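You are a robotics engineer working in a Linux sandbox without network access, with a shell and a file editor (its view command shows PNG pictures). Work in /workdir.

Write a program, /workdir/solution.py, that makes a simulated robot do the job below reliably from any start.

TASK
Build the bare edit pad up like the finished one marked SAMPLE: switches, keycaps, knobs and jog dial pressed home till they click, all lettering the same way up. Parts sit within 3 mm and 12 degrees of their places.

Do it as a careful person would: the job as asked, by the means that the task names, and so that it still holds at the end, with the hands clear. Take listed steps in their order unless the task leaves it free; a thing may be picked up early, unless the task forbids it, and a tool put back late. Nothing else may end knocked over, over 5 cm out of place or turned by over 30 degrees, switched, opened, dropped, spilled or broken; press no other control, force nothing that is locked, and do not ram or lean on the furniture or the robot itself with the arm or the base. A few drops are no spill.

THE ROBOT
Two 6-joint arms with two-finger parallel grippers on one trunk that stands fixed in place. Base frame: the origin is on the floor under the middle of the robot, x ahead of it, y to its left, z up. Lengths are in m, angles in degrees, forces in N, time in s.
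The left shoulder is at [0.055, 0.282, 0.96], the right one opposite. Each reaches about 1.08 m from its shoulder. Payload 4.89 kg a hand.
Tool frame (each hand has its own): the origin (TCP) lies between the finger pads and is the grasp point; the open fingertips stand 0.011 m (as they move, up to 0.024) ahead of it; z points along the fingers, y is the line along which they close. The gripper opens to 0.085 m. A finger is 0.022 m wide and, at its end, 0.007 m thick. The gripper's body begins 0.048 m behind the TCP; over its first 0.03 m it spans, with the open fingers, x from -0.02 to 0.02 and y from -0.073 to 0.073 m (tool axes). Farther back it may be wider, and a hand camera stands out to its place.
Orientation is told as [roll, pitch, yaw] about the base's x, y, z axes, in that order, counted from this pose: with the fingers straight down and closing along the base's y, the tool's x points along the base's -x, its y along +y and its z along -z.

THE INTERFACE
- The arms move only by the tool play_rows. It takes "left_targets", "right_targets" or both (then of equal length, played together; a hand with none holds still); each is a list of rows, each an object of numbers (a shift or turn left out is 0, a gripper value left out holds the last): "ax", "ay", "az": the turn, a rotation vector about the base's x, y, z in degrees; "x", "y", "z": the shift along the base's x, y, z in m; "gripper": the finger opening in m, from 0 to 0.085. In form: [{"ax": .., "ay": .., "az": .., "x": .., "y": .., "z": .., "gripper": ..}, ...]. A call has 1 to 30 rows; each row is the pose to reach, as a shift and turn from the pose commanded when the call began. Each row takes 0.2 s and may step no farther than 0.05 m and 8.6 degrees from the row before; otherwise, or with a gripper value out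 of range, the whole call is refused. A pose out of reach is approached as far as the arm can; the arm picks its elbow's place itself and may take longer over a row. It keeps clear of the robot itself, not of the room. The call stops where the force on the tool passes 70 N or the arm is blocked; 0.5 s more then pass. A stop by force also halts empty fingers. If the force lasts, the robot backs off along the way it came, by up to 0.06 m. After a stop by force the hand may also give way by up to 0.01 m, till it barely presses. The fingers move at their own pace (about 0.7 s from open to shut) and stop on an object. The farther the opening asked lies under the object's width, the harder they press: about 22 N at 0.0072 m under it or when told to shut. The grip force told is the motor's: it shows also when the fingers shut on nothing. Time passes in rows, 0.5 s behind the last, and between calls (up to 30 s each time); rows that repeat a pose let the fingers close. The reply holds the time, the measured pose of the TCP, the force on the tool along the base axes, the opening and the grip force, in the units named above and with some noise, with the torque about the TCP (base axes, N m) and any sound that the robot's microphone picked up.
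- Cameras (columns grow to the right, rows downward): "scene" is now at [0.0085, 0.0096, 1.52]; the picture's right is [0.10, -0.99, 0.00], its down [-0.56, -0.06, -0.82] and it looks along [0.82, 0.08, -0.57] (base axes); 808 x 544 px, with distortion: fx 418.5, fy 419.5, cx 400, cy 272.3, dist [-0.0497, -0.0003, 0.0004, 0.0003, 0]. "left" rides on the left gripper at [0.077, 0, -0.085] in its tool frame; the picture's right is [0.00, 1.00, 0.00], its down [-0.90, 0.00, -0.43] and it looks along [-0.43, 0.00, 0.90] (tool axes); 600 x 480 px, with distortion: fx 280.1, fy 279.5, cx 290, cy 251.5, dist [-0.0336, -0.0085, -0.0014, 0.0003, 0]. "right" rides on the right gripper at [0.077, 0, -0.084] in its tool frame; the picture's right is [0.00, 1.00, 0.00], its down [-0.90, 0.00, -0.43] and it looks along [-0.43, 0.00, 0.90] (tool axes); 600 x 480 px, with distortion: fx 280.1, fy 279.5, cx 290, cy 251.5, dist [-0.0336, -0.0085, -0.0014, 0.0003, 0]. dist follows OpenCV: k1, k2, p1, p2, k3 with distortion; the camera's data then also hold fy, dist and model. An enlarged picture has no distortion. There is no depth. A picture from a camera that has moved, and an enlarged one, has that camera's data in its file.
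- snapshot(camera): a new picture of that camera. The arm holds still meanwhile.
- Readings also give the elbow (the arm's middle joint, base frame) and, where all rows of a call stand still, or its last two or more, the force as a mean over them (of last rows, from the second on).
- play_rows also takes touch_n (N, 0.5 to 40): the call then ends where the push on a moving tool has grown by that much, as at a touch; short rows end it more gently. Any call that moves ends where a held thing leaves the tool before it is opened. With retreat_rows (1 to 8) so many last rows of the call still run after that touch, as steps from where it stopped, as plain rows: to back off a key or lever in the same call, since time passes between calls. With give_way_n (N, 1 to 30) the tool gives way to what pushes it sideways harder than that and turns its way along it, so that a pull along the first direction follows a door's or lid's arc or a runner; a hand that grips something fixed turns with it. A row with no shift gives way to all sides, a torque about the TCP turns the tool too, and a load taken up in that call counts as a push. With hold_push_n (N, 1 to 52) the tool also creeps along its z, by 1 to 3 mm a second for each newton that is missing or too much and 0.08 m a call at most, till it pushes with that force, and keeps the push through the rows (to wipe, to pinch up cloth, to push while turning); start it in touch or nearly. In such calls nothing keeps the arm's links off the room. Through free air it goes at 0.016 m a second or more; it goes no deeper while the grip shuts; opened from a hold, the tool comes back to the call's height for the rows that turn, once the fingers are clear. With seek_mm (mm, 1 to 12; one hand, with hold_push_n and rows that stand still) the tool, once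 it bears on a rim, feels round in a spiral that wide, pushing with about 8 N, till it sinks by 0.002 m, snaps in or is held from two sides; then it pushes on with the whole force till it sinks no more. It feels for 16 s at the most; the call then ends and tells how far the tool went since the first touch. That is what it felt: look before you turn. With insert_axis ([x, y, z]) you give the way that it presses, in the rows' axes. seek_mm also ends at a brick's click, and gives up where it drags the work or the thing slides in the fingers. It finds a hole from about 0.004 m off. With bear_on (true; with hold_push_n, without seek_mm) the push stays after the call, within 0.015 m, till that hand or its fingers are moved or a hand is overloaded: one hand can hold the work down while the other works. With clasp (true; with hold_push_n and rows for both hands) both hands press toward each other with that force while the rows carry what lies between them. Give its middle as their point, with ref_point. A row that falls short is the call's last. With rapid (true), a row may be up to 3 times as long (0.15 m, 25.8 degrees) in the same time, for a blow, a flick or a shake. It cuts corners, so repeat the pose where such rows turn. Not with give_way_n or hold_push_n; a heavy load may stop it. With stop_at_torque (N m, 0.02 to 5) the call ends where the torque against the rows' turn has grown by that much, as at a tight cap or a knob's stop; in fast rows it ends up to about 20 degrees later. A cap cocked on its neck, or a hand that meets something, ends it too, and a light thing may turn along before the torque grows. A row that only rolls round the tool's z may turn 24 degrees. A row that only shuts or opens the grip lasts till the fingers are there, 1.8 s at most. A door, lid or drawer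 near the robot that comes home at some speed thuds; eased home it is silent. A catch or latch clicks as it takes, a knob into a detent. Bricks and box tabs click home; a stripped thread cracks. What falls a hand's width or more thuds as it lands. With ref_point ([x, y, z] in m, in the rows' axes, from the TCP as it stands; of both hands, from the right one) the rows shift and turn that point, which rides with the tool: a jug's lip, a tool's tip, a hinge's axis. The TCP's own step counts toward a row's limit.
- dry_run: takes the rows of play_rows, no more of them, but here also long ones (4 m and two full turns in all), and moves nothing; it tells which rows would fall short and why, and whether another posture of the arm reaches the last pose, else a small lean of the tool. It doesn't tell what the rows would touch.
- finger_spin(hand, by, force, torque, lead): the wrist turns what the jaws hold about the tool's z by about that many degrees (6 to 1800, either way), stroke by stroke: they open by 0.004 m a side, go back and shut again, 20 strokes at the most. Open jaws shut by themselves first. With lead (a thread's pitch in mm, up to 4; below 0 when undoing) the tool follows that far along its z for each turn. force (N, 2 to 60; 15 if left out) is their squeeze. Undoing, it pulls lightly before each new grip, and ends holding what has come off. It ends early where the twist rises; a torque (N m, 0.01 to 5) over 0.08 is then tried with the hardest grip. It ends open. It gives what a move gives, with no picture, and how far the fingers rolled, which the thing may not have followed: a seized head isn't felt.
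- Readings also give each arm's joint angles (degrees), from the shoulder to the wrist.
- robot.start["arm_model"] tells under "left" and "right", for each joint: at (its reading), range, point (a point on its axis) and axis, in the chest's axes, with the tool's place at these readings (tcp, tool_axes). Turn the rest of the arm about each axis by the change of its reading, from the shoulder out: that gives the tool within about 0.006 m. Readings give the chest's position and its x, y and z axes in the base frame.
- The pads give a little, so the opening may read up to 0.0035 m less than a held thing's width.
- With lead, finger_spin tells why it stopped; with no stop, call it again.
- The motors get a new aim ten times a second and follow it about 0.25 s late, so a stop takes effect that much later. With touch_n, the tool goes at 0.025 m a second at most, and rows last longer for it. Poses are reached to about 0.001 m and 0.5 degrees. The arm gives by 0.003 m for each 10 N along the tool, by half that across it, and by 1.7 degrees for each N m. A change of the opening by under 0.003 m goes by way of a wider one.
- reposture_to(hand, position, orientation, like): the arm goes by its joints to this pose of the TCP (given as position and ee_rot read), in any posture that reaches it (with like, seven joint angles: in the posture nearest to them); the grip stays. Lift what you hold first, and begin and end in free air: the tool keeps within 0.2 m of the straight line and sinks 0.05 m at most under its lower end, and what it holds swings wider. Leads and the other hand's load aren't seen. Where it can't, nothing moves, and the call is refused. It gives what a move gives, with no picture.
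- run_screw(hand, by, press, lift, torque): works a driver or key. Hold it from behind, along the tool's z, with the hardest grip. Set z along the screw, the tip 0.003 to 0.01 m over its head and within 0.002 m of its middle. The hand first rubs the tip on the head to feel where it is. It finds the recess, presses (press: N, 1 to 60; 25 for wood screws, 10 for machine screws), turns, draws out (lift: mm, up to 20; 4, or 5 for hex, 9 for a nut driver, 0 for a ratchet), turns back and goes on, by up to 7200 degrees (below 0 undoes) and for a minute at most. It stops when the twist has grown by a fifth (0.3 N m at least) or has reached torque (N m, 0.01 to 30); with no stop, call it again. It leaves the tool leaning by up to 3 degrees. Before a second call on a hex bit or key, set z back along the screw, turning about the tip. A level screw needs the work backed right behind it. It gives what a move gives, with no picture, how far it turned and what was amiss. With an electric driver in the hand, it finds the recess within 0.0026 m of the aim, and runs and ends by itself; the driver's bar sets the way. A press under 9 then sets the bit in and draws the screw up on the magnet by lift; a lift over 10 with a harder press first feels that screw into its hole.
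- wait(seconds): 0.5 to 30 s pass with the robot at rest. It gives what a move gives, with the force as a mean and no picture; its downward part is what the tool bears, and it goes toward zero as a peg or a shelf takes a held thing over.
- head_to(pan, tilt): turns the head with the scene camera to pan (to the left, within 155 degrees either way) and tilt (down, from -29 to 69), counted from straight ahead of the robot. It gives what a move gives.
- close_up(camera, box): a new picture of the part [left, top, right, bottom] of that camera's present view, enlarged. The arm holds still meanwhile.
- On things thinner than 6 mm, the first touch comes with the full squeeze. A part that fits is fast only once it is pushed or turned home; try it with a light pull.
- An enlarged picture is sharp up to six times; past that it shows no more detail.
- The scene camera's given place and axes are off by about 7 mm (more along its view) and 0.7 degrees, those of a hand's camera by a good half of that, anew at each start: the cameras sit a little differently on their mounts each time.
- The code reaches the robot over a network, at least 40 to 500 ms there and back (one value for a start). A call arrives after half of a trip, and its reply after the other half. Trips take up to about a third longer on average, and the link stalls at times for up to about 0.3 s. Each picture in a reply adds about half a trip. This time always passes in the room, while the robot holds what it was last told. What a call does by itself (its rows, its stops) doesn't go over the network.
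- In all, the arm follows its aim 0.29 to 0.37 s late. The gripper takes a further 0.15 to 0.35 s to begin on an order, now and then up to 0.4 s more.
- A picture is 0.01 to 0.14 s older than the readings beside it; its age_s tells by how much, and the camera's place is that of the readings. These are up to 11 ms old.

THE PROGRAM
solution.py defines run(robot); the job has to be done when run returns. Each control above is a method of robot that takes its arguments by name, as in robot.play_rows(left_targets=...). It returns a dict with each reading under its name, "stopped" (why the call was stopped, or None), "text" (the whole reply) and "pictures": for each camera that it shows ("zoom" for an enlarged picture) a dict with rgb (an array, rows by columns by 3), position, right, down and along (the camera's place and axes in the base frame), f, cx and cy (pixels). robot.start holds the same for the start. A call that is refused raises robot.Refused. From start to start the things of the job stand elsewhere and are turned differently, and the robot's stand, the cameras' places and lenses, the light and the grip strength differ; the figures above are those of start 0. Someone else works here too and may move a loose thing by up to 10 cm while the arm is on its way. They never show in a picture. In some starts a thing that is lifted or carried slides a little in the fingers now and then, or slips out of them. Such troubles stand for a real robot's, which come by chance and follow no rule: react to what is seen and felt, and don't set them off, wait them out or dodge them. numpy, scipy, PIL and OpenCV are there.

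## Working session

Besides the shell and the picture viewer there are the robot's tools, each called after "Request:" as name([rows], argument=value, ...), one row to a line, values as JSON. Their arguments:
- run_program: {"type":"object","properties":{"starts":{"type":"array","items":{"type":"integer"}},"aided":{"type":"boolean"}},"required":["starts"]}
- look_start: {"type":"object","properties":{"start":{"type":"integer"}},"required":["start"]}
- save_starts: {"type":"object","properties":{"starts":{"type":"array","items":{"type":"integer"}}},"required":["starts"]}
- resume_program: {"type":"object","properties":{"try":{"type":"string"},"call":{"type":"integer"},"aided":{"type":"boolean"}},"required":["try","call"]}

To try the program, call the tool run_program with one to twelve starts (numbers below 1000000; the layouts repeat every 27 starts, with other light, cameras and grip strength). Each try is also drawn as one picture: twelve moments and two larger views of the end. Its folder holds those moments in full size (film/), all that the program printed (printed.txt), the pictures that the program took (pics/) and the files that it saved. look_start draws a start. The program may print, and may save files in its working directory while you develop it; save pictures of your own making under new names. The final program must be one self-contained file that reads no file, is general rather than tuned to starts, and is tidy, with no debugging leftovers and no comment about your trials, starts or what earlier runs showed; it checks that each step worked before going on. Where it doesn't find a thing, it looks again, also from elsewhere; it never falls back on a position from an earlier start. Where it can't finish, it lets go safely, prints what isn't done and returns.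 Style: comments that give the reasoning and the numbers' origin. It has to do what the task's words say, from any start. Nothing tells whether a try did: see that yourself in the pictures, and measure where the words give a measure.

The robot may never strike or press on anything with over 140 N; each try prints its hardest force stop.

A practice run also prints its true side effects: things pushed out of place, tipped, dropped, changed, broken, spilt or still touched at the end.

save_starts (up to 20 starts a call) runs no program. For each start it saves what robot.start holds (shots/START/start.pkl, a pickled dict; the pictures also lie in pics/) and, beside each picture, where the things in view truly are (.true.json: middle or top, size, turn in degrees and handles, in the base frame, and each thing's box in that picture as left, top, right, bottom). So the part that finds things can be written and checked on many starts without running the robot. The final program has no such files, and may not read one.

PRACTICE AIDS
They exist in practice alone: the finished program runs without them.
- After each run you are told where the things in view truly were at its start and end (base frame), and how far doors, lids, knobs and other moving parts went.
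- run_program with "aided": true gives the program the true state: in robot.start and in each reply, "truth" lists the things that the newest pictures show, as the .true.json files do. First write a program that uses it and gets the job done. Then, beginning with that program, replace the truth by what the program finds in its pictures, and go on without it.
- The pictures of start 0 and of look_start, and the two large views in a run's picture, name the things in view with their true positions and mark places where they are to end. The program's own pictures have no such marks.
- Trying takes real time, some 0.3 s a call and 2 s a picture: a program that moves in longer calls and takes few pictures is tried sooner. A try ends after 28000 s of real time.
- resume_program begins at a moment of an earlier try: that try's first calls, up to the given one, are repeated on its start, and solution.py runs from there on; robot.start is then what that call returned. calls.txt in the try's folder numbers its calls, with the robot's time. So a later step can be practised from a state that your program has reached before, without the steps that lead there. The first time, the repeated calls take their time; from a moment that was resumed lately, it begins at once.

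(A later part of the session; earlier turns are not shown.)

```bash
cd /workdir && cp -r src dev/src_031 && cat src/l_build.py
```

```text
# ----------------------------------------------------------------------------
# Building up the pad
# ----------------------------------------------------------------------------

class Builder:
    FEEL = 5         # N; a touch that ends a move toward the desk or the pad
    DRAG = 3         # N; enough for the fingertips to keep their hold on a part's top
    PRESS = 12       # N; the parts click at 5 to 8, and round ones slide in the fingers from 15
    BLOCKED = 30     # N; the pad slides on the desk at about 10, so something is in its way
    HOME = 1.3 * MM  # a part that hasn't clicked rests 2.3 mm or more over its home

    def __init__(self, bench):
        self.bench = bench
        self.kind = self.grasp = None  # what the working hand holds, and how
        self.failures = []             # poses of the tool at which no part came up
        self.leeway = 40 * MM          # for moving the pad; with slack, under the 5 cm allowed

    @property
    def arm(self):
        return self.bench.arm

    @property
    def held(self):
        return self.arm.tool @ inverse(self.grasp.hold)

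    @property
    def load(self):
        return apply(inverse(self.grasp.hold), self.kind.shape.corners) if self.kind else NO_LOAD

    def build(self):
        """Goes round the seats till all are filled or two rounds have brought nothing.
        A part that was hemmed in may be free once its neighbours have been fitted."""
        seats, filled = self.bench.seats, [0]
        while filled[-1] < len(seats) and (len(filled) < 3 or filled[-1] > max(filled[:-2])):
            for seat in seats:
                if not seat.done and (seat.under is None or seat.under.done):
                    self.fill(seat, [apply(self.bench.pad, seat.place)] if filled[1:] else [])
            with suppress(Mishap):
                self.review()
            filled.append(sum(seat.done for seat in seats))

    def review(self):
        """Looks at every part on top once more: a finger may have dislodged it since."""
        bench = self.bench
        covered = [seat.under for seat in bench.seats if seat.done]
        bench.look_at(bench.pad[:3, 3])
        bench.seek_pad()
        for seat in bench.seats:
            if seat.done and seat not in covered:
                bench.look_at(apply(bench.pad, seat.foot))
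                seat.done = self.is_home(seat, clicked=True)

    def fill(self, seat, hints):
        """Gets a part into its seat. `hints` are places to look for it first. It leaves the
        seat for the next round after five failed grasps, or three presses in vain, each of
        which nudges the pad."""
        bench, kind = self.bench, seat.kind
        patience, presses = len(self.failures) + 5, 0
        for _ in range(10):
            if seat.done or len(self.failures) >= patience or presses >= 3:
                return
            try:
                self.bring_pad_in_reach()
                pose = bench.find(kind, hints)
                if pose is None:
                    return
                hints = [apply(pose, kind.shape.middle)]
                # Out of a seat comes nothing but a keycap that sits the wrong way round.
                there = bench.seat_at(kind, pose)
                if there:
                    there.done = self.is_home(there, clicked=False)
                    if there.done or kind.lettering is None:
                        continue
                spots = bench.desk.free_spots(kind, bench.pad[:3, 3] - 0.1 * X)
                planner = GraspPlanner(bench.arms, bench.relief([(kind.shape, pose)]), kind,
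                                       spots, self.failures)
                plan = planner.choose(pose, seat_poses(bench.pad, seat))
                if isinstance(plan, Drag):
                    self.drag(kind, pose, plan)
                    hints.insert(0, hints[0] + plan.way)
                    continue
                self.pick(kind, pose, plan)
                if plan.lying is None:
                    hints = [apply(bench.pad, seat.place)]  # a stray part may block the seat
                    goal = self.line_up(seat)
                    presses += 1
                    seat.done = self.insert(seat, goal)
                else:
                    hints = [self.set_down(spots @ plan.lying)]
            except Mishap as mishap:
                print("%s: %s; trying again" % (kind.name, mishap))
                hints += self.let_go()

    def hover(self, goal, gap=None):
        """Brings the hand over a pose; by feel from where its body might touch something."""
        over = shifted(goal, UP * HOVER)
        body_points = apply(over, hand_points(self.arm.gap)[1])
        lift = max(self.bench.relief().depths(body_points, widening=10).max(), 0)
        self.bench.travel(self.arm.drawn_in(shifted(over, UP * lift)), gap, self.load)
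        if lift:
            self.descend(over)

    def approach(self, kind, pose, plan, gap):
        """Brings the hand over a part and makes sure that it is still there; gives the
        tool's pose at the part. That counts as a failure until it has worked."""
        arm, shape = plan.arm, kind.shape
        self.bench.use(arm)
        self.failures.append(pose @ plan.hold)
        self.hover(pose @ plan.hold, gap)
        view = arm.camera.close_up(apply(pose, shape.middle), 0.04 + kind.width)
        if view.shows(edge_pixels(view, shape, pose)[1]).mean() > 0.5:
            pose = refine([view], shape, pose, reach=1.5 * MM)
            if agreement(view, shape, pose) < 0.45:
                raise Mishap("it is no longer where it was")
        return pose @ plan.hold

    def descend(self, goal):
        """Comes down by feel. Friction alone leaves the arm up to 4 mm short."""
        touched = self.arm.move(goal, touch_n=self.FEEL)["stopped"]
        if (self.arm.tool - goal)[2, 3] > (2 if touched else 7) * MM:
            raise Mishap("the hand was stopped on its way down")
        self.arm.settle(goal)

    def bear_on(self, goal, start, force):
        """Lowers the fingertips from `start` above a pose till they push with the force;
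        gives their height over it. The arm gives by up to 0.7 mm for each newton."""
        heights = np.arange(start - 2 * MM, -(3 + 0.7 * force) * MM, -2 * MM)
        self.arm.play([shifted(goal, UP * height) for height in heights], touch_n=force)
        return (self.arm.tool - goal)[2, 3]

    def drag(self, kind, pose, plan):
        arm, goal = plan.arm, self.approach(kind, pose, plan, 0)
        self.descend(shifted(goal, UP * 6 * MM))
        if self.bear_on(goal, 6 * MM, self.DRAG) > 3 * MM:
            raise Mishap("the fingertips don't reach it")
        shares = np.linspace(-0.15, 1, 24).clip(0)
        arm.push([shifted(arm.aim, plan.way * share) for share in shares], self.DRAG)
        arm.rise(HOVER)

    def pick(self, kind, pose, grasp):
        arm, goal = grasp.arm, self.approach(kind, pose, grasp, kind.width + OPENING)
        height = np.ptp(apply(pose, kind.shape.corners)[:, 2])
        self.descend(shifted(goal, UP * min(height, HOVER)))
        self.descend(goal)
        if (arm.tool - goal)[2, 3] > 1.2 * MM:  # a free hand settles to within 0.9 mm
            raise Mishap("a finger rests on something and would jam")
        arm.set_gap(0)
        # The fingers centre the part between them; across them it stays where it was.
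        miss = (inverse(goal) @ arm.tool)[:3, 3]
        self.kind, self.grasp = kind, replace(grasp, hold=grasp.hold @ pose_of(miss * [1, 0, 1]))
        if not self.grips():
            self.release()
            raise Mishap("the fingers didn't close on its sides")
        arm.rise(HOVER)
        if not self.grips():
            raise Mishap("it slipped as it was lifted")
        self.failures.pop()

    def grips(self):
        """The pads give, so the opening may read 3.5 mm less than the part is wide."""
        return -3.5 * MM < self.arm.gap - self.kind.width < 2 * MM

    def check_hold(self, view):
        """Takes a small shift of the part in the fingers into account. One picture
        can't tell a shift across the fingers from one along them, so after a larger
        one the part has to be gripped anew."""
        if not self.grips():
            raise Mishap("it has slipped")
        shape = self.kind.shape
        starts = self.held, search([view], shape, [self.held], 9 * MM, 0.7 * MM)[0][1]
        score, pose = best_of((agreement(view, shape, pose), pose) for pose in
                              (refine([view], shape, start, turns=()) for start in starts))
        if score > agreement(view, shape, self.held) + 0.15:
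            if norm((pose - self.held)[:3, 3]) > 2 * MM:
                raise Mishap("it has slid in the fingers")
            self.grasp.hold = inverse(pose) @ self.arm.tool

    def placing_pose(self, targets):
        return feasible(*best_target(self.kind, self.grasp, self.bench.relief(), targets,
                                     self.arm.aim))

    def hover_over_pad(self, plan):
        """Brings the hand over the pose that `plan` gives, and plans again if the pad
        has moved meanwhile. Gives that pose in the pad's frame."""
        bench = self.bench
        for _ in range(3):
            goal = plan()
            on_pad = inverse(bench.pad) @ goal
            self.hover(goal)
            bench.seek_pad(self.load)
            if np.allclose(bench.pad @ on_pad, goal, atol=[0.05, 0.05, 0.05, 3 * MM]):
                return on_pad
        raise Mishap("the pad doesn't stay in its place")

    def point_at(self, place):
        """Brings the shut fingertips over a place in the pad's frame; gives the tool's
        pose with them on it."""
        bench, arm = self.bench, self.arm
        arm.set_gap(0)
        on_pad = self.hover_over_pad(
            lambda: feasible(*pressing_pose(arm, bench.relief(), apply(bench.pad, place))))
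        return bench.pad @ on_pad

    def bring_pad_in_reach(self):
        """Between fitted keys the fingers must close across the row. The hand can't lean
        outward then, and leaning along the row gains it only some 20 mm. So the fingertips
        hook behind a pad that stands farther off, and draw it nearer by its middle."""
        bench = self.bench
        way = bench.way_into_reach(self.leeway)
        if norm(way) < 17 * MM:
            return
        self.leeway -= 5 * MM  # so that attempts in vain come to an end too
        outline = CASE.corners.max(0)[:2] + FINGER_HALF_WIDTH + TIP_CLEARANCE
        behind = -way @ bench.pad[:3, :3]
        # Down by a third of the pad's height, the fingertips still pass over loose parts.
        place = behind / max(abs(behind[:2]) / outline) - UP * PAD_HEIGHT / 3
        point, relief = apply(bench.pad, place), bench.relief()
        arm = min(bench.arms, key=lambda arm: pressing_pose(arm, relief, point)[0])
        bench.desk.add(bench.look_at(point, arm=arm).snapshot(), bench.pad)
        goal = self.point_at(place)
        self.descend(goal)
        self.leeway -= norm(way)
        slack = unit(way) * FINGER_HALF_WIDTH / 2
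        arm.move(shifted(goal, slack + way), touch_n=self.BLOCKED)
        arm.rise(HOVER)
        bench.seek_pad()

    def come_close(self, goal, kind):
        """Lowers the hand till the part would be just clear of its socket or shaft."""
        self.descend(shifted(goal, UP * (kind.stroke + 3 * MM)))

    def line_up(self, seat):
        """Brings the held part just over its seat; gives the tool's pose with the part home."""
        bench, arm, kind = self.bench, self.arm, seat.kind
        on_pad = self.hover_over_pad(lambda: self.placing_pose(seat_poses(bench.pad, seat)))
        self.come_close(bench.pad @ on_pad, kind)
        part_on_pad = on_pad @ inverse(self.grasp.hold)
        # Part and pad in one picture: what error the camera still has cancels out.
        view = arm.camera.close_up(apply(bench.pad, seat.foot) + 25 * MM * arm.tool[:3, 0], 0.13)
        self.check_hold(view)
        view.hide(apply(arm.tool, self.load))
        if not bench.follow_pad(view, reach=3 * MM, needed=0.5):
            raise Mishap("the pad has moved")
        goal = bench.pad @ part_on_pad @ self.grasp.hold
        self.come_close(goal, kind)
        return goal

    def insert(self, seat, goal):
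        """Presses the held part into its seat; tells whether it is home."""
        clicked = self.press()
        level = abs((self.arm.tool - goal)[2, 3]) < self.HOME
        if not (clicked or level or self.is_stuck()):
            raise Mishap("it doesn't catch in its seat")
        self.release()
        return self.is_home(seat, clicked=clicked and level)

    def press(self):
        """Feels the held part into its seat and presses it; tells whether it clicked."""
        return "snap" in self.arm.push([self.arm.aim] * 10, self.PRESS, seek_mm=4)["text"]

    def is_stuck(self):
        """A light pull, too short to lift the pad by more than a hair."""
        arm, start = self.arm, self.arm.aim
        reply = arm.play([shifted(start, UP * 3 * MM)] * 4)
        stuck = reply[arm.side + "_force"][2] < -2.5
        if stuck:
            arm.move(start)
        return stuck

    def is_home(self, seat, clicked):
        """A part that clicked and shows in its place is home. The microphone can miss a
        click, and a picture can be unclear: then the fingertips decide."""
        kind, home = seat.kind, self.bench.pad @ pose_of(seat.foot)
        view = self.arm.camera.close_up(apply(home, kind.shape.middle), 0.04 + kind.width)
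        _, start = search([view], kind.shape, [home], 3 * MM, 0.7 * MM)[0]
        quality, _, pose = best_of(judged([view], kind, refine([view], kind.shape, each))
                                   for each in (home, start))
        if quality < POOR_FIT:
            return False
        if quality > FAIR_FIT:
            if kind.lettering is not None and angle_between(pose[:3, 0], home[:3, 0]) > 45:
                return False
            if clicked and norm((pose - home)[:3, 3]) < 2.5 * MM:
                return True
        return self.push_home(seat)

    def push_home(self, seat):
        """Presses on the part with the shut fingertips; tells whether its top is then
        as high as it should be."""
        kind = seat.kind
        goal = self.point_at(seat.foot + 2 * kind.shape.middle)
        self.come_close(goal, kind)
        height = self.bear_on(goal, kind.stroke + 3 * MM, self.PRESS)
        self.arm.rise(HOVER)
        return abs(height) < self.HOME

    def set_down(self, targets):
        """Gives the place where the part now lies."""
        goal = self.placing_pose(targets)
        self.hover(goal)
        self.arm.move(shifted(goal, -UP * MM), touch_n=self.FEEL)
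        return self.release()

    def release(self):
        """Opens the fingers just enough and lifts them off; gives the part's place."""
        place = apply(self.held, self.kind.shape.middle)
        self.arm.set_gap(min(max(self.kind.width, self.arm.gap) + OPENING, 0.085))
        self.kind = self.grasp = None
        self.arm.rise(HOVER)
        return place

    def let_go(self):
        """After a mishap: gets the hand clear, and puts what it still holds on the desk.
        Gives the places where that part is likely to be."""
        arm, kind = self.arm, self.kind
        if arm:
            arm.rise(HOVER)
        if not kind:
            return []
        self.grasp.outlook = 0.0
        spots = self.bench.desk.free_spots(kind, self.held[:3, 3])
        for _ in range(2):
            if arm.gap > 4 * MM and len(spots):
                with suppress(Mishap):
                    return [self.set_down(spots @ kind.shape.resting(self.held[:3, :3]))]
        if arm.gap > 4 * MM:  # no free spot can be reached: down onto what lies beneath
            arm.move(shifted(arm.aim, UP * (self.bench.desk.height - self.held[2, 3])),
                     touch_n=self.FEEL)
        return [self.release()]


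def run(robot):
    bench = Bench(robot)
    builder = Builder(bench)
    try:
        bench.get_bearings()
        builder.build()
    except Exception as trouble:  # whatever it was, the hand still has to let go and get clear
        print("Stopped: %r" % trouble)
    with suppress(Mishap):
        builder.let_go()
        bench.use(None)
    missing = [seat.kind.name for seat in bench.seats if not seat.done]
    print("Not done: " + ", ".join(missing) if missing else "The pad is built up.")
```

```bash
cd /workdir && cat src/i_arm.py src/j_plan.py
```

```text
# ----------------------------------------------------------------------------
# The robot's cameras and arms
# ----------------------------------------------------------------------------

class Mishap(Exception):
    """A step didn't work out; the caller looks again and tries anew."""


class Camera:
    def __init__(self, robot, name):
        self.robot, self.name = robot, name
        self.mount_error = np.eye(4)
        self.wood = None
        self.frame = View(robot.start["pictures"][name])  # a whole picture, to aim close-ups

    def view_of(self, picture):
        return View(picture, self.mount_error, self.wood)

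    def get_ready(self):
        self.frame.pose = self.frame.given @ self.mount_error

    def snapshot(self):
        self.get_ready()
        self.frame = self.view_of(self.robot.snapshot(camera=self.name)["pictures"][self.name])
        return self.frame

    def close_up(self, point, width):
        """An enlarged picture that is about `width` wide at the point."""
        self.get_ready()
        size = self.frame.size
        # Enlarging it more than six times would show no more detail.
        half = size * np.clip(width * self.frame.scale_at(point) / size[0], 1 / 6, 0.95) / 2
        middle = np.clip(self.frame.project(point), half, size - half)
        box = np.r_[middle - half, middle + half].round(1).tolist()
        return self.view_of(self.robot.close_up(camera=self.name, box=box)["pictures"]["zoom"])


class HandCamera(Camera):
    def __init__(self, robot, arm):
        super().__init__(robot, arm.side)
        self.arm = arm
        self.mount = inverse(arm.tool) @ self.frame.given

    def view_of(self, picture):
        # A picture's own position carries an offset in the base frame that no mount
        # error can stand for, so the place is taken from the tool's reading.
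        axes = np.column_stack([picture[k] for k in ("right", "down", "along")])
        place = self.arm.tool[:3, 3] - axes @ inverse(self.mount)[:3, 3]
        return View({**picture, "position": place}, self.mount_error, self.wood,
                    [apply(self.arm.tool, corners) for corners in hand_screens(self.arm.gap)])

    def get_ready(self):
        self.arm.come_to_rest()
        self.frame.pose = self.arm.tool @ self.mount @ self.mount_error


FINGER_HALF_WIDTH = 11 * MM


def fingertip(gap):
    """How far the fingertips stand ahead of the TCP; they swing forward as they shut."""
    return np.interp(gap / MM, [16, 30, 45, 60, 85], [24, 23.4, 21.7, 19.1, 11]) * MM


def both_sides(points, gap):
    """Points given in mm from the middle of one finger's inner tip edge, for both
    fingers and in the tool's frame."""
    points = points * MM + [0, gap / 2, fingertip(gap)]
    return [points, points * [1, -1, 1]]


def hand_screens(gap):
    """The corners of the fingers, knuckles and palm, which hide things from the camera."""
    return (both_sides(lattice([-12, 12], [0, 15], [0.5, -45]), gap)
            + both_sides(np.vstack([lattice([-21, 21], [0, 36], [-40]),
                                    lattice([-21, 21], [0, 66], [-95])]), gap)
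            + [lattice([-38, 38], [-45, 45], [-85, -62]) * MM])


@lru_cache
def hand_points(gap):
    """Points on the fingers; and, farther apart, on knuckles, body, camera and the
    box opposite it. What the data sheet leaves out was measured in pictures of the hand."""
    across = np.linspace(-11, 11, 5)
    fingers = np.vstack([lattice(across, [0, 7], [0]), lattice(across, [0, 13], [-7, -20, -35])])
    rims = [np.column_stack([radius * np.cos(np.arange(10) * np.pi / 5),
                             radius * np.sin(np.arange(10) * np.pi / 5), np.full(10, z)]) * MM
            for radius, z in ((39, -95), (39, -130), (48, -170), (60, -240))]
    rest = [*both_sides(lattice([-18, 0, 18], [14, 32], [-45, -65]), gap), *rims,
            lattice([-18, 18], [-66, -48, 48, 66], [-68]) * MM,
            lattice([-57, 58, 77, 97], [-17, 17], [-80, -110]) * MM]
    return np.vstack(both_sides(fingers, gap)), np.vstack(rest)


class Arm:
    # From the arm model: the wrist's bend lies 0.242 m behind the TCP, 0.1 m from
    # the forearm's end and 0.134 m beside the arm's plane. Upper arm and forearm
    # stretch to 0.817 m and the wrist rolls by 175 degrees; both keep a reserve.
    HAND, LINK, BESIDE, STRETCH, ROLL = 0.242, 0.1, 0.134, 0.808, 168
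    HOUSING = 0.08 * unit(lattice([-1, 0, 1], [-1, 0, 1], [-0.8]))  # a joint's underside
    ROW_SHIFT, ROW_TURN, ROWS = 0.045, 8.0, 30  # just within the limits of play_rows

    def __init__(self, robot, side):
        self.robot, self.side = robot, side
        self.base = np.add(robot.start["chest position"],
                           robot.start["arm_model"][side]["point"][0])
        self.outward = np.sign(self.base[1])
        # Beside the trunk it is out of the head camera's view and the other arm's way.
        self.parking = pose_of(self.base + [0.36, 0.14 * self.outward, 0.06], DOWNWARD)
        self.note(robot.start)
        self.aim = self.tool
        self.at_rest = True

    def note(self, reply):
        rotation = Rotation.from_euler("xyz", reply[self.side + "_ee_rot"], degrees=True)
        self.tool = pose_of(reply[self.side + "_position"], rotation.as_matrix() @ DOWNWARD)
        self.gap = reply[self.side + "_finger_gap"]
        return reply

    def come_to_rest(self):
        """The arm follows up to 0.37 s late, and a picture may be 0.14 s old."""
        if not self.at_rest:
            self.note(self.robot.wait(seconds=0.5))
            self.at_rest = True

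    def linkage(self, poses):
        """The wrist's three joints at poses of the tool, from the forearm's end outward."""
        ahead = poses[..., :3, 2]
        bend = poses[..., :3, 3] - self.HAND * ahead
        x, y, _ = (bend - self.base).T
        beside = -self.outward * self.BESIDE
        pan = (np.arctan2(y, x) - np.arcsin(np.clip(beside / np.hypot(x, y), -1, 1)))[..., None]
        sideways = np.cos(pan) * Y - np.sin(pan) * X
        middle = bend - self.LINK * unit(np.cross(ahead, sideways))
        return middle - beside * sideways, middle, bend

    def posture(self, poses):
        """How far the arm is stretched, and the wrist's roll."""
        end, middle, bend = self.linkage(poses)
        link = np.einsum("...i,...ij->...j", middle - bend, poses[..., :3, :3])
        return norm(end - self.base), np.degrees(np.arctan2(link[..., 1], link[..., 0]))

    def wrist_points(self, poses):
        """Points under the first two joints, which come down low when the hand leans far."""
        return np.concatenate([joint[..., None, :] + self.HOUSING
                               for joint in self.linkage(poses)[:2]], axis=-2)

    def rolling(self, poses, start):
        return abs(self.posture(poses)[1] - self.posture(start)[1])

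    def effort(self, poses):
        """A cost for each pose: endless out of reach, and rising near the limits."""
        stretch, roll = self.posture(poses)
        cost = ramp(stretch, self.STRETCH - 0.02, self.STRETCH) + ramp(abs(roll), 150, self.ROLL)
        return np.where((stretch < self.STRETCH) & (abs(roll) < self.ROLL), 0.5 * cost, np.inf)

    def way_between(self, start, goal, pace=1):
        """Poses one row apart. The hand goes round the way that its wrist allows."""
        ends = []
        for pose in (start, goal):
            ahead = pose[:3, 2]
            lean = unit(np.cross(-UP, ahead)) * angle_between(-UP, ahead)
            yaw = heading(-turn(-lean) @ pose[:3, 0])
            roll = self.posture(pose)[1]
            ends.append(np.r_[pose[:3, 3], lean, roll + wrap(yaw - roll)])
        span = ends[1] - ends[0]
        turning = norm(span[3:6]) + abs(span[6])
        rows = int(max(norm(span[:3]) / (pace * self.ROW_SHIFT), turning / self.ROW_TURN)) + 1
        return [pose_of(e[:3], turn(e[3:6]) @ turn(UP * e[6]) @ DOWNWARD)
                for e in np.linspace(*ends, rows + 1)[1:]]

    def drawn_in(self, pose):
        """The pose, moved toward the shoulder as far as it takes to reach it."""
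        inward = unit((self.base - pose[:3, 3]) * [1, 1, 0])
        for _ in range(40):
            if self.posture(pose)[0] <= self.STRETCH:
                break
            pose = shifted(pose, 5 * MM * inward)
        return pose

    def play(self, poses, gap=None, **options):
        """Plays poses as rows; gives the last reply. It ends where a call is stopped."""
        for first in range(0, len(poses), self.ROWS):
            batch = poses[first:first + self.ROWS]
            rows = [dict(zip(("x", "y", "z", "ax", "ay", "az"),
                             np.r_[pose[:3, 3] - self.aim[:3, 3],
                                   turn_of(pose[:3, :3] @ self.aim[:3, :3].T)].tolist()),
                         **({} if gap is None else {"gripper": float(gap)}))
                    for pose in batch]
            try:
                reply = self.note(self.robot.play_rows(**{self.side + "_targets": rows}, **options))
            except self.robot.Refused as refusal:
                raise Mishap("the move was refused: %s" % refusal) from None
            self.at_rest = False
            if reply["stopped"] or norm(self.tool[:3, 3] - batch[-1][:3, 3]) > 15 * MM:
                self.aim = self.tool
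                break
            self.aim = batch[-1]
        return reply

    def move(self, goal, gap=None, **options):
        return self.play(self.way_between(self.aim, goal), gap, **options)

    def push(self, poses, force, **options):
        """Plays poses while pushing straight down."""
        reply = self.play(poses, hold_push_n=force, insert_axis=[0, 0, -1], **options)
        self.aim = self.tool
        return reply

    def rise(self, height):
        return self.move(self.drawn_in(shifted(self.aim, UP * height)))

    def settle(self, goal):
        """Friction leaves the arm a few mm short of its aim; this makes up for it.
        Each move also scatters by some 0.4 mm, which is not worth chasing."""
        for _ in range(3):
            error = (goal - self.tool)[:3, 3]
            if norm(error * [1, 1, 0.7]) < 0.65 * MM:
                break
            self.aim = shifted(goal, -0.7 * error)
            if self.move(goal)["stopped"]:
                raise Mishap("the arm was stopped")
        self.aim = goal

    def set_gap(self, gap):
        """Rows that only move the fingers last till these are there."""
        return self.play([self.aim] * 2, gap)


# ----------------------------------------------------------------------------
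# Choosing grasps, and places to look from. Costs have no unit; as a yardstick,
# setting a part down to grasp it anew costs DETOUR. So a slight drawback is
# weighted at under 1, and what would likely spoil the grasp at over 3.
# ----------------------------------------------------------------------------

DETOUR, HOPELESS = 3.0, 100.0
HOVER = 35 * MM           # from here the camera sees past the fingers what lies under them
OPENING = 7 * MM          # the fingers open by this much more than the part is wide
TIP_CLEARANCE = 1.5 * MM  # over the ground; poses are reached to about 1 mm


def feasible(cost, plan):
    if not np.isfinite(cost):
        raise Mishap("the hand can't get there")
    return plan


def clash(arm, relief, poses, gap, margin=0.0):
    """A cost for how far the hand would reach into things at each pose. It starts gently, and
    only a deep clash rules a pose out, because the relief is but a limit to what may be there."""
    fingers, rest = (apply_each(poses, points) for points in hand_points(gap))
    # A near miss counts for about a third of a hit.
    tips = sum(weight * ramp(relief.depths(fingers, widening) + margin, 0, 5 * MM)
               for widening, weight in ((0, 80), (2, 30)))
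    bulk = sum(weight * ramp(relief.depths(rest, widening) + margin, -8 * MM, 25 * MM)
               for widening, weight in ((2, 9), (10, 3)))
    wrist = 30 * ramp(relief.depths(arm.wrist_points(poses), 10) + margin, -15 * MM, 15 * MM)
    cost = tips.mean(-1) + sum(part.max(-1) + 6 * part.mean(-1) for part in (bulk, wrist))
    return np.where(cost < 35, cost + cost ** 2 / 20, np.inf)


def working_cost(arm, relief, poses, width):
    """The cost of coming straight down to each pose to grip or let go of a part."""
    cost = arm.effort(poses) + arm.effort(pose_of(UP * (HOVER + 5 * MM)) @ poses)
    possible = np.isfinite(cost)
    cost[possible] += clash(arm, relief, poses[possible], width + OPENING)
    return cost


def within_finger(points, tip, axes):
    """How far points lie inside the outline of a finger's pad."""
    across, _, behind = ((tip - points) @ axes).T
    return np.minimum(behind, FINGER_HALF_WIDTH - abs(across))


def finger_holds(kind, lean, clearances, shifts):
    """(cost, tool's pose in the part's frame) for a hand that leans about the line
    along which it closes, with the fingers off the middle by each shift (mm). They cover
    as much of the flank as they can, yet keep each (tilt of the part, ground clearance)."""
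    axes = turn(Y * lean) @ DOWNWARD
    across, _, ahead = axes.T
    half, foot, top = kind.flank
    flank = lattice(np.linspace(-half, half, 13), [0], np.linspace(foot, top, 9)) * MM
    grounds = [(turn(Y * tilt)[2], clearance) for tilt, clearance in clearances]
    for shift in shifts:
        tip = flank.mean(0) + shift * MM * across
        spares = [(tip @ up - FINGER_HALF_WIDTH * abs(across @ up)
                   - (kind.shape.corners @ up).min() - clearance) / -(ahead @ up)
                  for up, clearance in grounds]
        tip = tip + min(*spares, 12 * MM) * ahead
        cover = ramp(within_finger(flank, tip, axes), 0, 1 * MM).mean()
        if cover > 0.1:
            yield (np.interp(cover, [0.1, 0.55], [9, 0]) + (shift / 6) ** 2,
                   pose_of(tip - fingertip(kind.width) * ahead, axes))


@dataclass(eq=False)
class Grasp:
    cost: float                # of the hold itself, and the least that is to come after it
    arm: Arm
    hold: np.ndarray           # the tool's pose in the part's frame
    lying: np.ndarray = None   # how the part is to lie on a spot; None if it goes to its seat
    outlook: np.ndarray = 0.0  # for each spot, the added cost of going on from there


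@dataclass
class Drag:
    """The shut fingertips bear on a part and draw it out of a tight or distant place."""
    arm: Arm
    hold: np.ndarray           # the tool's pose in the part's frame
    way: np.ndarray


def seat_poses(pad, seat):
    return np.array([pad @ pose_of(seat.foot, turn(UP * angle))
                     for angle in range(0, 360, seat.kind.symmetry)])


def best_target(kind, grasp, relief, targets, start):
    """The tool's pose that puts a held part into the cheapest of its possible poses; gives
    (cost, pose). Rolling the wrist from the tool's pose `start` only breaks ties."""
    poses = targets @ grasp.hold
    costs = (working_cost(grasp.arm, relief, poses, kind.width) + grasp.outlook
             + grasp.arm.rolling(poses, start) / 500 + 2 * norm((poses - start)[:, :3, 3]))
    return costs.min(), poses[costs.argmin()]


class GraspPlanner:
    """Finds the grasp that brings a part to its seat, or else to one of the `spots`
    (level poses on the desk), where it can be grasped better. `failed` are poses of
    the tool at which getting hold of a part has gone wrong."""

    def __init__(self, arms, relief, kind, spots, failed):
        self.arms, self.relief, self.kind = arms, relief, kind
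        self.spots, self.failed = spots, failed
        self.setting_down = {}  # its cost for each grasp, worked out when needed

    def choose(self, pose, targets):
        """A Grasp or a Drag for the part at `pose`; `targets` are its poses in the seat."""
        seating = self.seating(targets)
        options = seating if tilt_of(pose) < UPRIGHT else []
        if seating and len(self.spots):
            upright = self.outlook(seating, np.eye(4))
            options = options + self.righting(pose, upright)
            if tilt_of(pose) > 60:  # it may have to be laid on its side elsewhere first
                side = self.kind.shape.resting(turn(Y * 90))
                options += self.turning(pose, min(tilt_of(pose), 100),
                                        self.outlook(self.righting(side, upright), side))
        options.sort(key=lambda grasp: grasp.cost)
        plans = [self.cheapest(options, pose)]
        if options and plans[0][0] > options[0].cost + 2 * DETOUR:
            plans += self.dragging(options, pose)
        return feasible(*min(plans, key=lambda pair: pair[0]))

    def seating(self, targets):
        """The ways to hold a part that can press it home."""
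        kind, options = self.kind, []
        # A switch sinks into the pad, and the fingers must stay above that.
        clearance = max(TIP_CLEARANCE, 1.2 * MM - kind.home)
        spins = np.array([spun(np.eye(4), angle) for angle in range(0, 360, kind.grip_step)])
        for lean, arm in itertools.product(range(-36, 37, 3), self.arms):
            for cost, hold in finger_holds(kind, lean, [(0, clearance)], range(-4, 5, 2)):
                poses = targets[0] @ spins @ hold
                costs = working_cost(arm, self.relief, poses, kind.width)
                # On the pad the relief is exact, and a finger on a neighbour stops the press.
                fingers = apply_each(poses, hand_points(kind.width)[0])
                costs[self.relief.depths(fingers).max(-1) > 2 * MM] = np.inf
                if kind.symmetry == kind.grip_step:
                    costs[:] = costs.min()
                costs += cost + (lean / kind.easy_lean) ** 2
                options += [Grasp(each, arm, spin @ hold)
                            for each, spin in zip(costs, spins) if np.isfinite(each)]
        return options

    def outlook(self, options, lying):
        """For each spot, the cost of going on by one of the options if the part lay there."""
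        costs = [np.full(len(self.spots), HOPELESS)]
        for arm in self.arms:
            for grasp in sorted((g for g in options if g.arm is arm), key=lambda g: g.cost)[:16]:
                poses = self.spots @ lying @ grasp.hold
                costs.append(grasp.cost + working_cost(arm, self.relief, poses, self.kind.width))
        return np.min(costs, axis=0)

    def righting(self, pose, outlook):
        """The ways to set a part down upright, or so nearly that it settles on its foot."""
        return [grasp for share in (0, 0.5, 1)
                for grasp in self.turning(pose, share * self.kind.settling, outlook + 2 * share)]

    def turning(self, pose, final_tilt, outlook):
        """The ways to turn a part about the line between the fingers and set it down."""
        kind, options = self.kind, []
        least, outlook = outlook.min(), outlook - outlook.min()
        for angle, slant in itertools.product(range(0, 360, max(kind.grip_step, 30)),
                                              range(-60, 61, 5)):
            frame = spun(np.eye(4), angle)
            up = (pose @ frame)[2, :3]
            tilt = np.degrees(np.arctan2(-up[0], up[2]))
            left, lean = np.copysign(final_tilt, tilt), slant - tilt
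            if abs(lean + left) > 60 or abs(up[1]) > 0.7 or abs(left) > abs(tilt) + 3:
                continue
            axes = turn(frame[:3, 1] * left)
            if final_tilt > 45:  # the outlook holds for a part whose top points along the spot's x
                axes = turn(-UP * heading(axes[:, 2])) @ axes
            lying = kind.shape.resting(axes)
            # The fingers may end a little under the part, which then has that far to fall.
            clearances = [(tilt, TIP_CLEARANCE), (left, -2 * MM)]
            for cost, hold in finger_holds(kind, lean, clearances, range(-8, 9, 2)):
                fingers = apply(lying @ frame @ hold, hand_points(kind.width)[0])
                fall = max(TIP_CLEARANCE - fingers[:, 2].min(), 0)
                cost += (DETOUR + least + fall / (4 * MM) + (up[1] / 0.15) ** 2
                         + (slant ** 2 + (lean + left) ** 2) / 40 ** 2)
                options += [Grasp(cost, arm, frame @ hold, shifted(lying, UP * fall), outlook)
                            for arm in self.arms]
        return options

    def repetition(self, poses):
        """A cost for coming down in a way that has already failed."""
        costs = np.zeros(len(poses))
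        for tool in self.failed:
            apart = norm((poses - tool) @ [0, 0, fingertip(0), 1])
            _, closing, ahead = abs((poses * tool)[:, :3, :3].sum(1)).T
            costs += 12 * ramp(apart, 20 * MM, 0) * ramp(closing, 0.8, 1) * ramp(ahead, 0.7, 1)
        return costs

    def gripping(self, options, pose):
        """Each option's cost, together with that of gripping the part at `pose`."""
        starts = pose @ np.reshape([grasp.hold for grasp in options], (-1, 4, 4))
        costs = self.repetition(starts) + [grasp.cost for grasp in options]
        for arm in self.arms:
            these = np.array([grasp.arm is arm for grasp in options], bool)
            costs[these] += (working_cost(arm, self.relief, starts[these], self.kind.width)
                             + norm((starts[these] - arm.aim)[:, :3, 3])
                             + abs(arm.posture(starts[these])[1]) / 1000)
        return costs

    def cheapest(self, options, pose):
        """The best option, with the cost of setting the part down; gives (cost, grasp)."""
        costs, best = self.gripping(options, pose), (np.inf, None)
        for number in np.argsort(costs):
            cost, grasp = costs[number], options[number]
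            if cost >= best[0]:
                break
            if grasp.lying is not None and grasp not in self.setting_down:
                self.setting_down[grasp], _ = best_target(
                    self.kind, grasp, self.relief, self.spots @ grasp.lying, pose @ grasp.hold)
            cost += self.setting_down.get(grasp, 0)
            if cost < best[0]:
                best = cost, grasp
        return best

    def dragging(self, options, pose):
        """(cost, Drag) for straight ways, each with the cost of the grasp at its end."""
        corners = apply(pose, self.kind.shape.corners)
        top = corners[corners[:, 2] > corners[:, 2].max() - 0.8 * MM].mean(0)
        sequels = options[:100] + options[100::len(options) // 300 + 1]
        bearings = [(arm, *pressing_pose(arm, self.relief, top, 30, self.repetition))
                    for arm in self.arms]
        for angle, length in lattice(range(0, 360, 30), (15, 30, 48)):
            way = turn(UP * angle) @ X * length * MM
            stations = np.linspace(0, way, 6)[1:]
            blocked = ramp(self.relief.depths(corners + stations[:, None]), 2 * MM, 8 * MM)
            onward = (min(self.cheapest(sequels, shifted(pose, way))[0], HOPELESS)
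                      + 60 * blocked.mean(1).max() + length / 40 + 2 * DETOUR)
            if self.relief.inland(top + way) > 20 * MM:
                for arm, cost, tool in bearings:
                    poses = np.array([shifted(tool, station) for station in stations])
                    cost += (arm.effort(poses) + clash(arm, self.relief, poses, 0)).max()
                    yield cost + onward, Drag(arm, inverse(pose) @ tool, way)


def pressing_pose(arm, relief, point, easy_lean=10, extra_cost=lambda poses: 0):
    """The best pose for the shut fingertips to bear on a point; gives (cost, pose).
    Where the hand has to lean, they bear with their lower edge."""
    yaws, leans = lattice(range(0, 360, 15), range(-45, 46, 5)).T
    axes = turn(np.outer(yaws, UP)) @ turn(np.outer(leans, Y)) @ DOWNWARD
    edge = -np.sign(leans)[:, None] * (FINGER_HALF_WIDTH - 1 * MM)
    poses = poses_of(point - edge * axes[..., 0] - fingertip(0) * axes[..., 2], axes)
    costs = (arm.effort(poses) + arm.effort(pose_of(UP * HOVER) @ poses) + (leans / easy_lean) ** 2
             + clash(arm, relief, poses, 0, margin=-1 * MM) + arm.rolling(poses, arm.aim) / 300
             + extra_cost(poses))
    return costs.min(), poses[costs.argmin()]


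def viewpoint(arm, relief, point, distance, other_eyes=(), wish=None, along=None):
    """A pose from which the hand's camera sees a point well above the fingers, from
    another side than `other_eyes` and partly `along` an axis; gives (cost, pose). `wish`
    is a yaw and lean to keep near; without it the view is steep and the turn small."""
    outward = unit((point - arm.base) * [1, 1, 0])
    camera = arm.camera.mount[:3, 3]
    sight = unit(np.array([-0.28, 0, 1]))  # in the tool's frame; the fingers begin at -0.55
    yaws, leans, swings, farther = lattice(range(-150, 151, 25), range(-10, 51, 10),
                                           (-15, 0, 15), (1, 1.2, 1.45, 1.8)).T
    axes = (turn(np.outer(leans, np.cross(outward, UP)) + np.outer(swings, outward))
            @ turn(np.outer(yaws + heading(outward), UP)) @ DOWNWARD)
    rays = axes @ sight
    poses = poses_of(point - rays * (distance * farther)[:, None] - axes @ camera, axes)
    costs = arm.effort(poses) + clash(arm, relief, poses, 0.06, margin=20 * MM) + 3 * (farther - 1)
    on_ray = point - rays[:, None] * np.arange(0.04, 0.16, 0.01)[:, None]
    costs += 3 * (relief.depths(on_ray) > 0).any(1)
    costs[relief.read(relief.unknown, apply_each(poses, hand_points(0.06)[1])).any(1)] = np.inf
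    if wish:
        costs += ((yaws - wish[0]) / 40) ** 2 + ((leans - wish[1]) / 20) ** 2 + (swings / 20) ** 2
    else:
        costs += (6 * (1 + rays[:, 2]) + arm.rolling(poses, arm.aim) / 150
                  + (leans ** 2 + swings ** 2) / 50 ** 2)
    if along is not None:
        costs += 10 * ramp(abs(rays @ along), 0.5, 0.1)
    for eye in other_eyes:
        costs += 4 * ramp(norm(rays - unit(point - eye)), 0.45, 0.1)
    return costs.min(), poses[costs.argmin()]
```

```bash
cd /workdir && cat src/k_job.py
```

```text
# ----------------------------------------------------------------------------
# Knowing where things are
# ----------------------------------------------------------------------------

NO_LOAD = np.zeros((0, 3))


class Bench:
    """The arms, and what is known of the desk, the pad and the sample."""
    LOOK = 0.19  # from the camera to what it examines: the fingers then clear the pad

    def __init__(self, robot):
        self.robot = robot
        self.head = Camera(robot, "scene")
        self.arms = [Arm(robot, side) for side in ("left", "right")]
        for arm in self.arms:
            arm.camera = HandCamera(robot, arm)
        self.arm = None  # the one that is out over the desk
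        self.pad = self.sample = self.desk = None
        self.seats = seats_for([])
        self.calibrated = False

    def get_bearings(self):
        """Finds pad and sample, calibrates the three cameras and maps the desk."""
        for arm in self.arms:
            arm.move(arm.parking)
        head_sighting = self.find_pad_and_sample()
        self.survey()
        seen_from_head = self.socket_middle()
        nearer, farther = sorted(self.arms, key=lambda arm: norm(seen_from_head - arm.base))
        self.calibrate(nearer, height_known=False)
        if norm((self.socket_middle() - seen_from_head)[:2]) < 35 * MM:  # or it was moved meanwhile
            self.head.mount_error = solve_mount([head_sighting], self.pad, [0.01] * 4)[0]
        # The farther arm can't vary its lean enough to tell the height by itself.
        self.calibrate(farther, height_known=True)
        self.calibrated = True
        self.survey()

    def socket_middle(self):
        return apply(self.pad, SOCKETS.mean(0))

    def head_close_ups(self):
        """Close-ups of the room that the arms reach, from the middle outward."""
        below_shoulders = self.arms[0].base[2] - 0.17  # a usual desk's height; only for aiming
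        for pan in (0, 35, -35):
            self.robot.head_to(pan=pan, tilt=41)
            self.head.snapshot()
            for x, y in itertools.product((0.85, 0.6, 1.1), (0.12, -0.12, 0.36, -0.36)):
                yield self.head.close_up(turn(UP * pan) @ [x, y, below_shoulders], 0.44)

    def find_pad_and_sample(self):
        """Gives the head's view of the sockets, to calibrate it later."""
        for view in self.head_close_ups():
            found = find_sockets(view)
            if found:
                view = self.head.close_up(apply(found[0], SOCKETS.mean(0)), 0.34)
                found = find_sockets(view)
            if found:
                _, (self.pad, sockets) = best_of(
                    (search([view], BARE, [reading[0]], 2 * MM, 2 * MM)[0][0], reading)
                    for reading in (found, half_turned(*found)))
                self.head.wood = wood_shade(view, self.pad)
                self.read_sample()
                return view, sockets
        raise Mishap("the bare pad is nowhere to be seen")

    def read_sample(self):
        for view in self.head_close_ups():
            for rough in sample_poses(view)[:1]:
                sample = fit_sample(self.head.close_up(apply(rough, SOCKETS.mean(0)), 0.34))
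                if sample is None:
                    continue
                view = self.head.close_up(sample[:3, 3], 0.25)
                self.sample = refine([view], FINISHED, sample, (X, Y, UP), (X, Y, UP))
                keycaps = read_keycaps(view, self.sample)
                if len({kind.name for kind in keycaps}) == len(keycaps):
                    self.seats = seats_for(keycaps)
                    return
        raise Mishap("the sample can't be read")

    def calibrate(self, arm, height_known):
        """Finds how the hand's camera sits on its mount, which is off by more than
        the parts allow, from views of the sockets with the hand turned four ways."""
        for attempt in range(4):
            sightings = []
            for distance, wish in ((0.3, (0, 0)), (0.2, (-100, 0)), (0.2, (0, 30)),
                                   (0.2, (100, 0))):
                self.look_at(self.socket_middle(), distance + 0.02 * attempt, arm, wish=wish)
                for width in (0.15, 0.36):
                    view = arm.camera.close_up(self.socket_middle(), width)
                    found = find_sockets(view)
                    if found:
                        _, (self.pad, sockets) = best_of(
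                            (reading[0][:3, 0] @ self.pad[:3, 0], reading)
                            for reading in (found, half_turned(*found)))
                        if height_known:
                            self.pad[2, 3] = self.desk.height + PAD_HEIGHT
                        self.desk.set_height(self.pad)
                        sightings.append((view, sockets))
                        break
            if len(sightings) >= (4 if attempt < 2 else 3):
                spread = [100, 100, 0.01 if height_known else 100, 100]
                mount_error, pad, miss = solve_mount(sightings, self.pad, spread)
                # A larger miss means that the pad was moved between the views.
                if miss < 0.5 * MM:
                    arm.camera.mount_error, self.pad = mount_error, pad
                    arm.camera.wood = wood_shade(arm.camera.snapshot(), pad)
                    self.desk.set_height(pad)
                    return
        raise Mishap("the %s camera can't be calibrated" % arm.side)

    def survey(self):
        """Maps the desk anew from the head, in four close-ups that overlap."""
        self.use(None)
        self.robot.head_to(pan=float(heading(self.pad[:3, 3])), tilt=41)
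        self.head.snapshot()
        if self.calibrated:
            self.follow_pad(self.head.close_up(self.pad[:3, 3], 0.5), swing=45)
            sample = fit_sample(self.head.close_up(apply(self.sample, SOCKETS.mean(0)), 0.4))
            self.sample = self.sample if sample is None else sample
        self.desk = Desk(self.pad, self.sample)
        for y in (-0.45, -0.15, 0.15, 0.45):
            self.desk.add(self.head.close_up(self.pad[:3, 3] + [-0.02, y, 0], 0.55), self.pad)
        self.desk.find_edge()

    def relief(self, left_out=()):
        known = [(pad_shape(self.seats), self.pad), (STAND + FINISHED, self.sample)]
        return Relief(self.desk, known, left_out)

    def use(self, arm):
        """Only one arm works at a time; the other one waits beside the trunk."""
        if self.arm not in (arm, None):
            self.travel(self.arm.parking)
        self.arm = arm

    def travel(self, goal, gap=None, load=NO_LOAD):
        """Takes the working arm to a pose, as high as the hand and its `load` (points
        in the tool's frame) must go to pass 15 mm over all that is on the way."""
        arm = self.arm
        way = [arm.aim] + arm.way_between(arm.aim, goal)
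        halfway = [(a + b) / 2 for a, b in zip(way, way[1:])]
        hand, relief, lifts = np.vstack([*hand_points(arm.gap), load]), self.relief(), []
        for pose in way[1:-1] + halfway:
            points = np.vstack([apply(pose, hand), arm.wrist_points(pose)])
            lifts.append((relief.depths(points, widening=10).max() + 15 * MM, pose))
        height = max([pose[2, 3] + lift for lift, pose in lifts if lift > 0], default=0)
        corners = [arm.aim]
        for pose in [arm.drawn_in(shifted(p, UP * max(height - p[2, 3], 0))) for p in way] + [goal]:
            if not np.allclose(pose, corners[-1], atol=1e-5):
                corners.append(pose)
        pace = 0.45 if len(load) else 1  # a part that is dropped at speed skids far
        rows = [row for a, b in zip(corners, corners[1:]) for row in arm.way_between(a, b, pace)]
        reply = arm.play(rows or [goal], gap)
        if reply["stopped"] or not np.allclose(arm.aim, goal, atol=1e-4):
            raise Mishap("the arm didn't arrive: %s" % reply["stopped"])

    def look_at(self, point, distance=LOOK, arm=None, **wishes):
        """Brings a hand's camera over a point; the working arm's, if it can go there."""
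        relief, options = self.relief(), []
        for each in [arm] if arm else self.arms:
            cost, pose = viewpoint(each, relief, point, distance, **wishes)
            options.append((cost + (each is not self.arm), (each, pose)))
        arm, pose = feasible(*min(options, key=lambda pair: pair[0]))
        self.use(arm)
        self.travel(pose, gap=0.06)
        return arm.camera

    def follow_pad(self, view, reach=0.11, swing=0, needed=0.56):
        """Fits the pad anew, since presses nudge it and someone may have moved it. Tells
        whether the picture shows it within `reach`, and turned by `swing` at the most.
        Some 0.7 of its edges show at the right place, mostly under 0.5 at a wrong one."""
        shape = pad_shape(self.seats)
        yaws = range(-swing, swing + 1, 3)
        rough = search([view], shape, [spun(self.pad, yaw) for yaw in yaws], reach, 1.7 * MM)
        near = [spun(best_of(rough)[1], yaw) for yaw in np.arange(-3.2, 3.3, 0.8)]
        starts = self.pad, best_of(search([view], shape, near, 5 * MM, 1 * MM))[1]
        poses = [refine([view], shape, start, reach=1.5 * MM) for start in starts]
        score, pose = best_of((agreement(view, shape, pose), pose) for pose in poses)
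        if score > needed:
            self.pad = pose
        return score > needed

    def seek_pad(self, load=NO_LOAD):
        """Looks for the pad from where the hand is. That view may show little of it, so
        if it seems to have moved, or doesn't show, others follow from higher up."""
        eyes, before = [], self.pad
        for distance in (None, 0.3, 0.3, 0.36):
            if distance:
                plan = viewpoint(self.arm, self.relief(), self.pad[:3, 3], distance, eyes)
                self.travel(feasible(*plan), load=load)
            view = self.arm.camera.snapshot()
            view.hide(apply(self.arm.tool, load))
            found = self.follow_pad(view, needed=0.59) or self.follow_pad(view, swing=45)
            if found and (distance or norm((self.pad - before)[:3, 3]) < 6 * MM):
                self.desk.add(view, self.pad)
                return
            eyes.append(view.eye)
        raise Mishap("the pad is out of sight")

    def way_into_reach(self, longest):
        """The shift of the pad that lets an upright hand hover over all unfinished keys, cut
        short where the desk isn't free. The TCP then stands some 70 mm over the pad."""
        poses = [pose_of(apply(self.pad, seat.place + UP * 70 * MM), DOWNWARD)
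                 for seat in self.seats if seat.under and not seat.done]
        ways = [min(((arm.drawn_in(pose) - pose)[:3, 3] for arm in self.arms), key=norm)
                for pose in poses]
        wanted = max(ways, key=norm, default=np.zeros(3))
        relief = Relief(self.desk, [(STAND + FINISHED, self.sample)], [(CASE, self.pad)])
        skirt = apply(self.pad, CASE.edges[:, :3]) - UP * (PAD_HEIGHT - 5 * MM)
        way, step = np.zeros(3), unit(wanted) * MM
        while norm(way) < min(norm(wanted), longest) and relief.depths(skirt + way).max() < 0:
            way += step
        return way

    def seat_at(self, kind, pose):
        """The seat into which a part at this pose has sunk, or None."""
        place = (inverse(self.pad) @ pose)[:3, 3]
        for seat in self.seats:
            if (seat.kind is kind and tilt_of(pose) < UPRIGHT
                    and norm((place - seat.foot)[:2]) < 3 * MM
                    and place[2] < kind.home + 0.7 * kind.stroke):
                return seat
        return None

    def fitted(self, kind):
        """The poses of the parts of a kind that are home."""
        return [self.pad @ pose_of(seat.foot)
                for seat in self.seats if seat.done and seat.kind is kind]

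    def candidates(self, kind, passed, hints):
        """The likely places of a loose part, best first, without those `passed`."""
        seats = apply(self.pad, [seat.place for seat in self.seats])
        passed = passed + [home[:3, 3] for home in self.fitted(kind)]
        places = []
        for score, place in self.desk.likely_places(kind, self.pad):
            ground = place - UP * Desk.PART_MIDDLE
            if (top_of(STAND, self.sample, ground) > 60 * MM
                    or any(norm((place - other)[:2]) < 14 * MM for other in passed)):
                continue
            if norm((seats - place)[:, :2]).min() < 10 * MM:
                score *= 0.4  # more likely a piece of the pad
            distance = norm(place - hints[-1]) if hints else 0.15 * norm(place - self.pad[:3, 3])
            places.append((score * np.exp(-distance / 0.4), place))
        return [place for _, place in sorted(places, key=lambda pair: -pair[0])]

    def has_room(self, kind, pose):
        """Whether a loose part can lie there: not sunk in the desk or the pad, nor in
        the place of a fitted part or of one of the sample's."""
        middle = apply(pose, kind.shape.middle)
        return (apply(pose, kind.shape.corners)[:, 2].min() > self.desk.height - 1.5 * MM
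                and middle[2] > self.ground_at(middle)
                and all(norm(apply(pad, seat.middle) - middle) > min(0.6 * seat.kind.width, 12 * MM)
                        for pad in (self.pad, self.sample) for seat in self.seats
                        if seat.done or pad is self.sample))

    def ground_at(self, place):
        return self.desk.height + top_of(CASE, self.pad, np.r_[place[:2], self.desk.height])

    def is_over_pad(self, place):
        return self.ground_at(place) > self.desk.height

    def look_closely(self, kind, place, **wishes):
        """A close-up of a place, in which the fitted parts of this kind are left out."""
        camera = self.look_at(place, **wishes)
        self.desk.add(camera.snapshot(), self.pad)
        view = camera.close_up(place, 0.07 + 1.6 * kind.width)
        for home in self.fitted(kind):
            view.hide(apply(home, kind.shape.corners))
        return view

    def examine(self, kind, guess):
        """Looks at a place from two sides; gives (quality, pose) of a loose part of this
        kind there. The colours may lead to a shadow beside the part, and on the dark pad
        they may miss its black side altogether; then the shape is tried at the guess itself."""
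        views, heights = [], self.desk.height + kind.shape.middle[2] + np.arange(0, 46, 3) * MM
        place = guess = np.r_[guess[:2], self.ground_at(guess) + kind.shape.middle[2]]
        for _ in range(2):
            views.append(self.look_closely(kind, place, other_eyes=[view.eye for view in views],
                                           arm=self.arm if views else None))
            score, place = locate(views, kind, place, heights if views[1:] else [place[2]])
            if score < 0.12:  # hardly a trace of its colours
                if not self.is_over_pad(guess):
                    return 0, None
                place = guess
        fits = [self.recognise(views, kind, place)]
        if fits[0][0] < SURE_FIT:
            fits.append(self.recognise(views, kind, guess + UP * kind.stroke / 2))
        quality, pose = best_of(fits)
        if pose is None:
            return 0, None
        middle = apply(pose, kind.shape.middle)
        if middle[2] > self.desk.height + PAD_HEIGHT:
            self.seek_pad()  # so high up, it may be a fitted part on a pad that has been moved
        if kind.bore and abs(tilt_of(pose) - 90) < 25:
            pose = right_way_round(self.look_closely(kind, middle, along=pose[:3, 2]), kind, pose)
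        if kind.bore and tilt_of(pose) > UPRIGHT:
            pose = spun(pose, heading(pose[2, :2]))  # so that the fingers can close on a level line
        return (quality, pose) if self.has_room(kind, pose) else (0, None)

    def recognise(self, views, kind, place):
        quality, seen, pose = identify(views, kind, {seat.kind for seat in self.seats}, place,
                                       self.ground_at(place), self.has_room)
        if seen is kind and self.is_over_pad(place):
            # Nothing but parts gets onto the pad, so a weaker fit will do there; unless it
            # rests on the pad's own edges: an empty socket looks like a switch on its head.
            share = np.mean([showing_through(view, kind.shape, pose, pad_shape(self.seats),
                                             self.pad) for view in views])
            quality += np.interp(share, [0.55, 0.8], [0.05, -0.2])
        return (quality, pose) if seen is kind and quality > FAIR_FIT else (0, None)

    def sweep(self):
        """Adds views from above to the map: the head can't see behind things."""
        for y, x in itertools.product((0.4, 0.2, 0, -0.2, -0.4), (-0.08, 0.1)):
            with suppress(Mishap):
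                camera = self.look_at(self.pad[:3, 3] + [x, y, 0], 0.25)
                self.desk.add(camera.snapshot(), self.pad)

    def find(self, kind, hints):
        """The pose of a loose part, or None. It looks at the hinted places, first at those
        on the pad, where a stray part is in the way; then at the likely ones. It takes a
        doubtful fit only if none of them holds a sure one. Failing that it maps the desk
        anew, from the head and then also from the hands."""
        hints = sorted(hints, key=lambda place: not self.is_over_pad(place))
        for thoroughness in range(3):
            if thoroughness:
                self.survey()
            if thoroughness == 2:
                self.sweep()
            passed, fits = [], [(0, None)]
            for count in range(6 + 4 * thoroughness):
                places = hints[count:] or self.candidates(kind, passed, hints)
                if not places or fits[-1][0] > SURE_FIT:
                    break
                if count >= len(hints):
                    passed.append(places[0])
                with suppress(Mishap):
                    fits.append(self.examine(kind, places[0]))
            _, pose = best_of(fits)
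            if pose is not None:
                return pose
        return None
```

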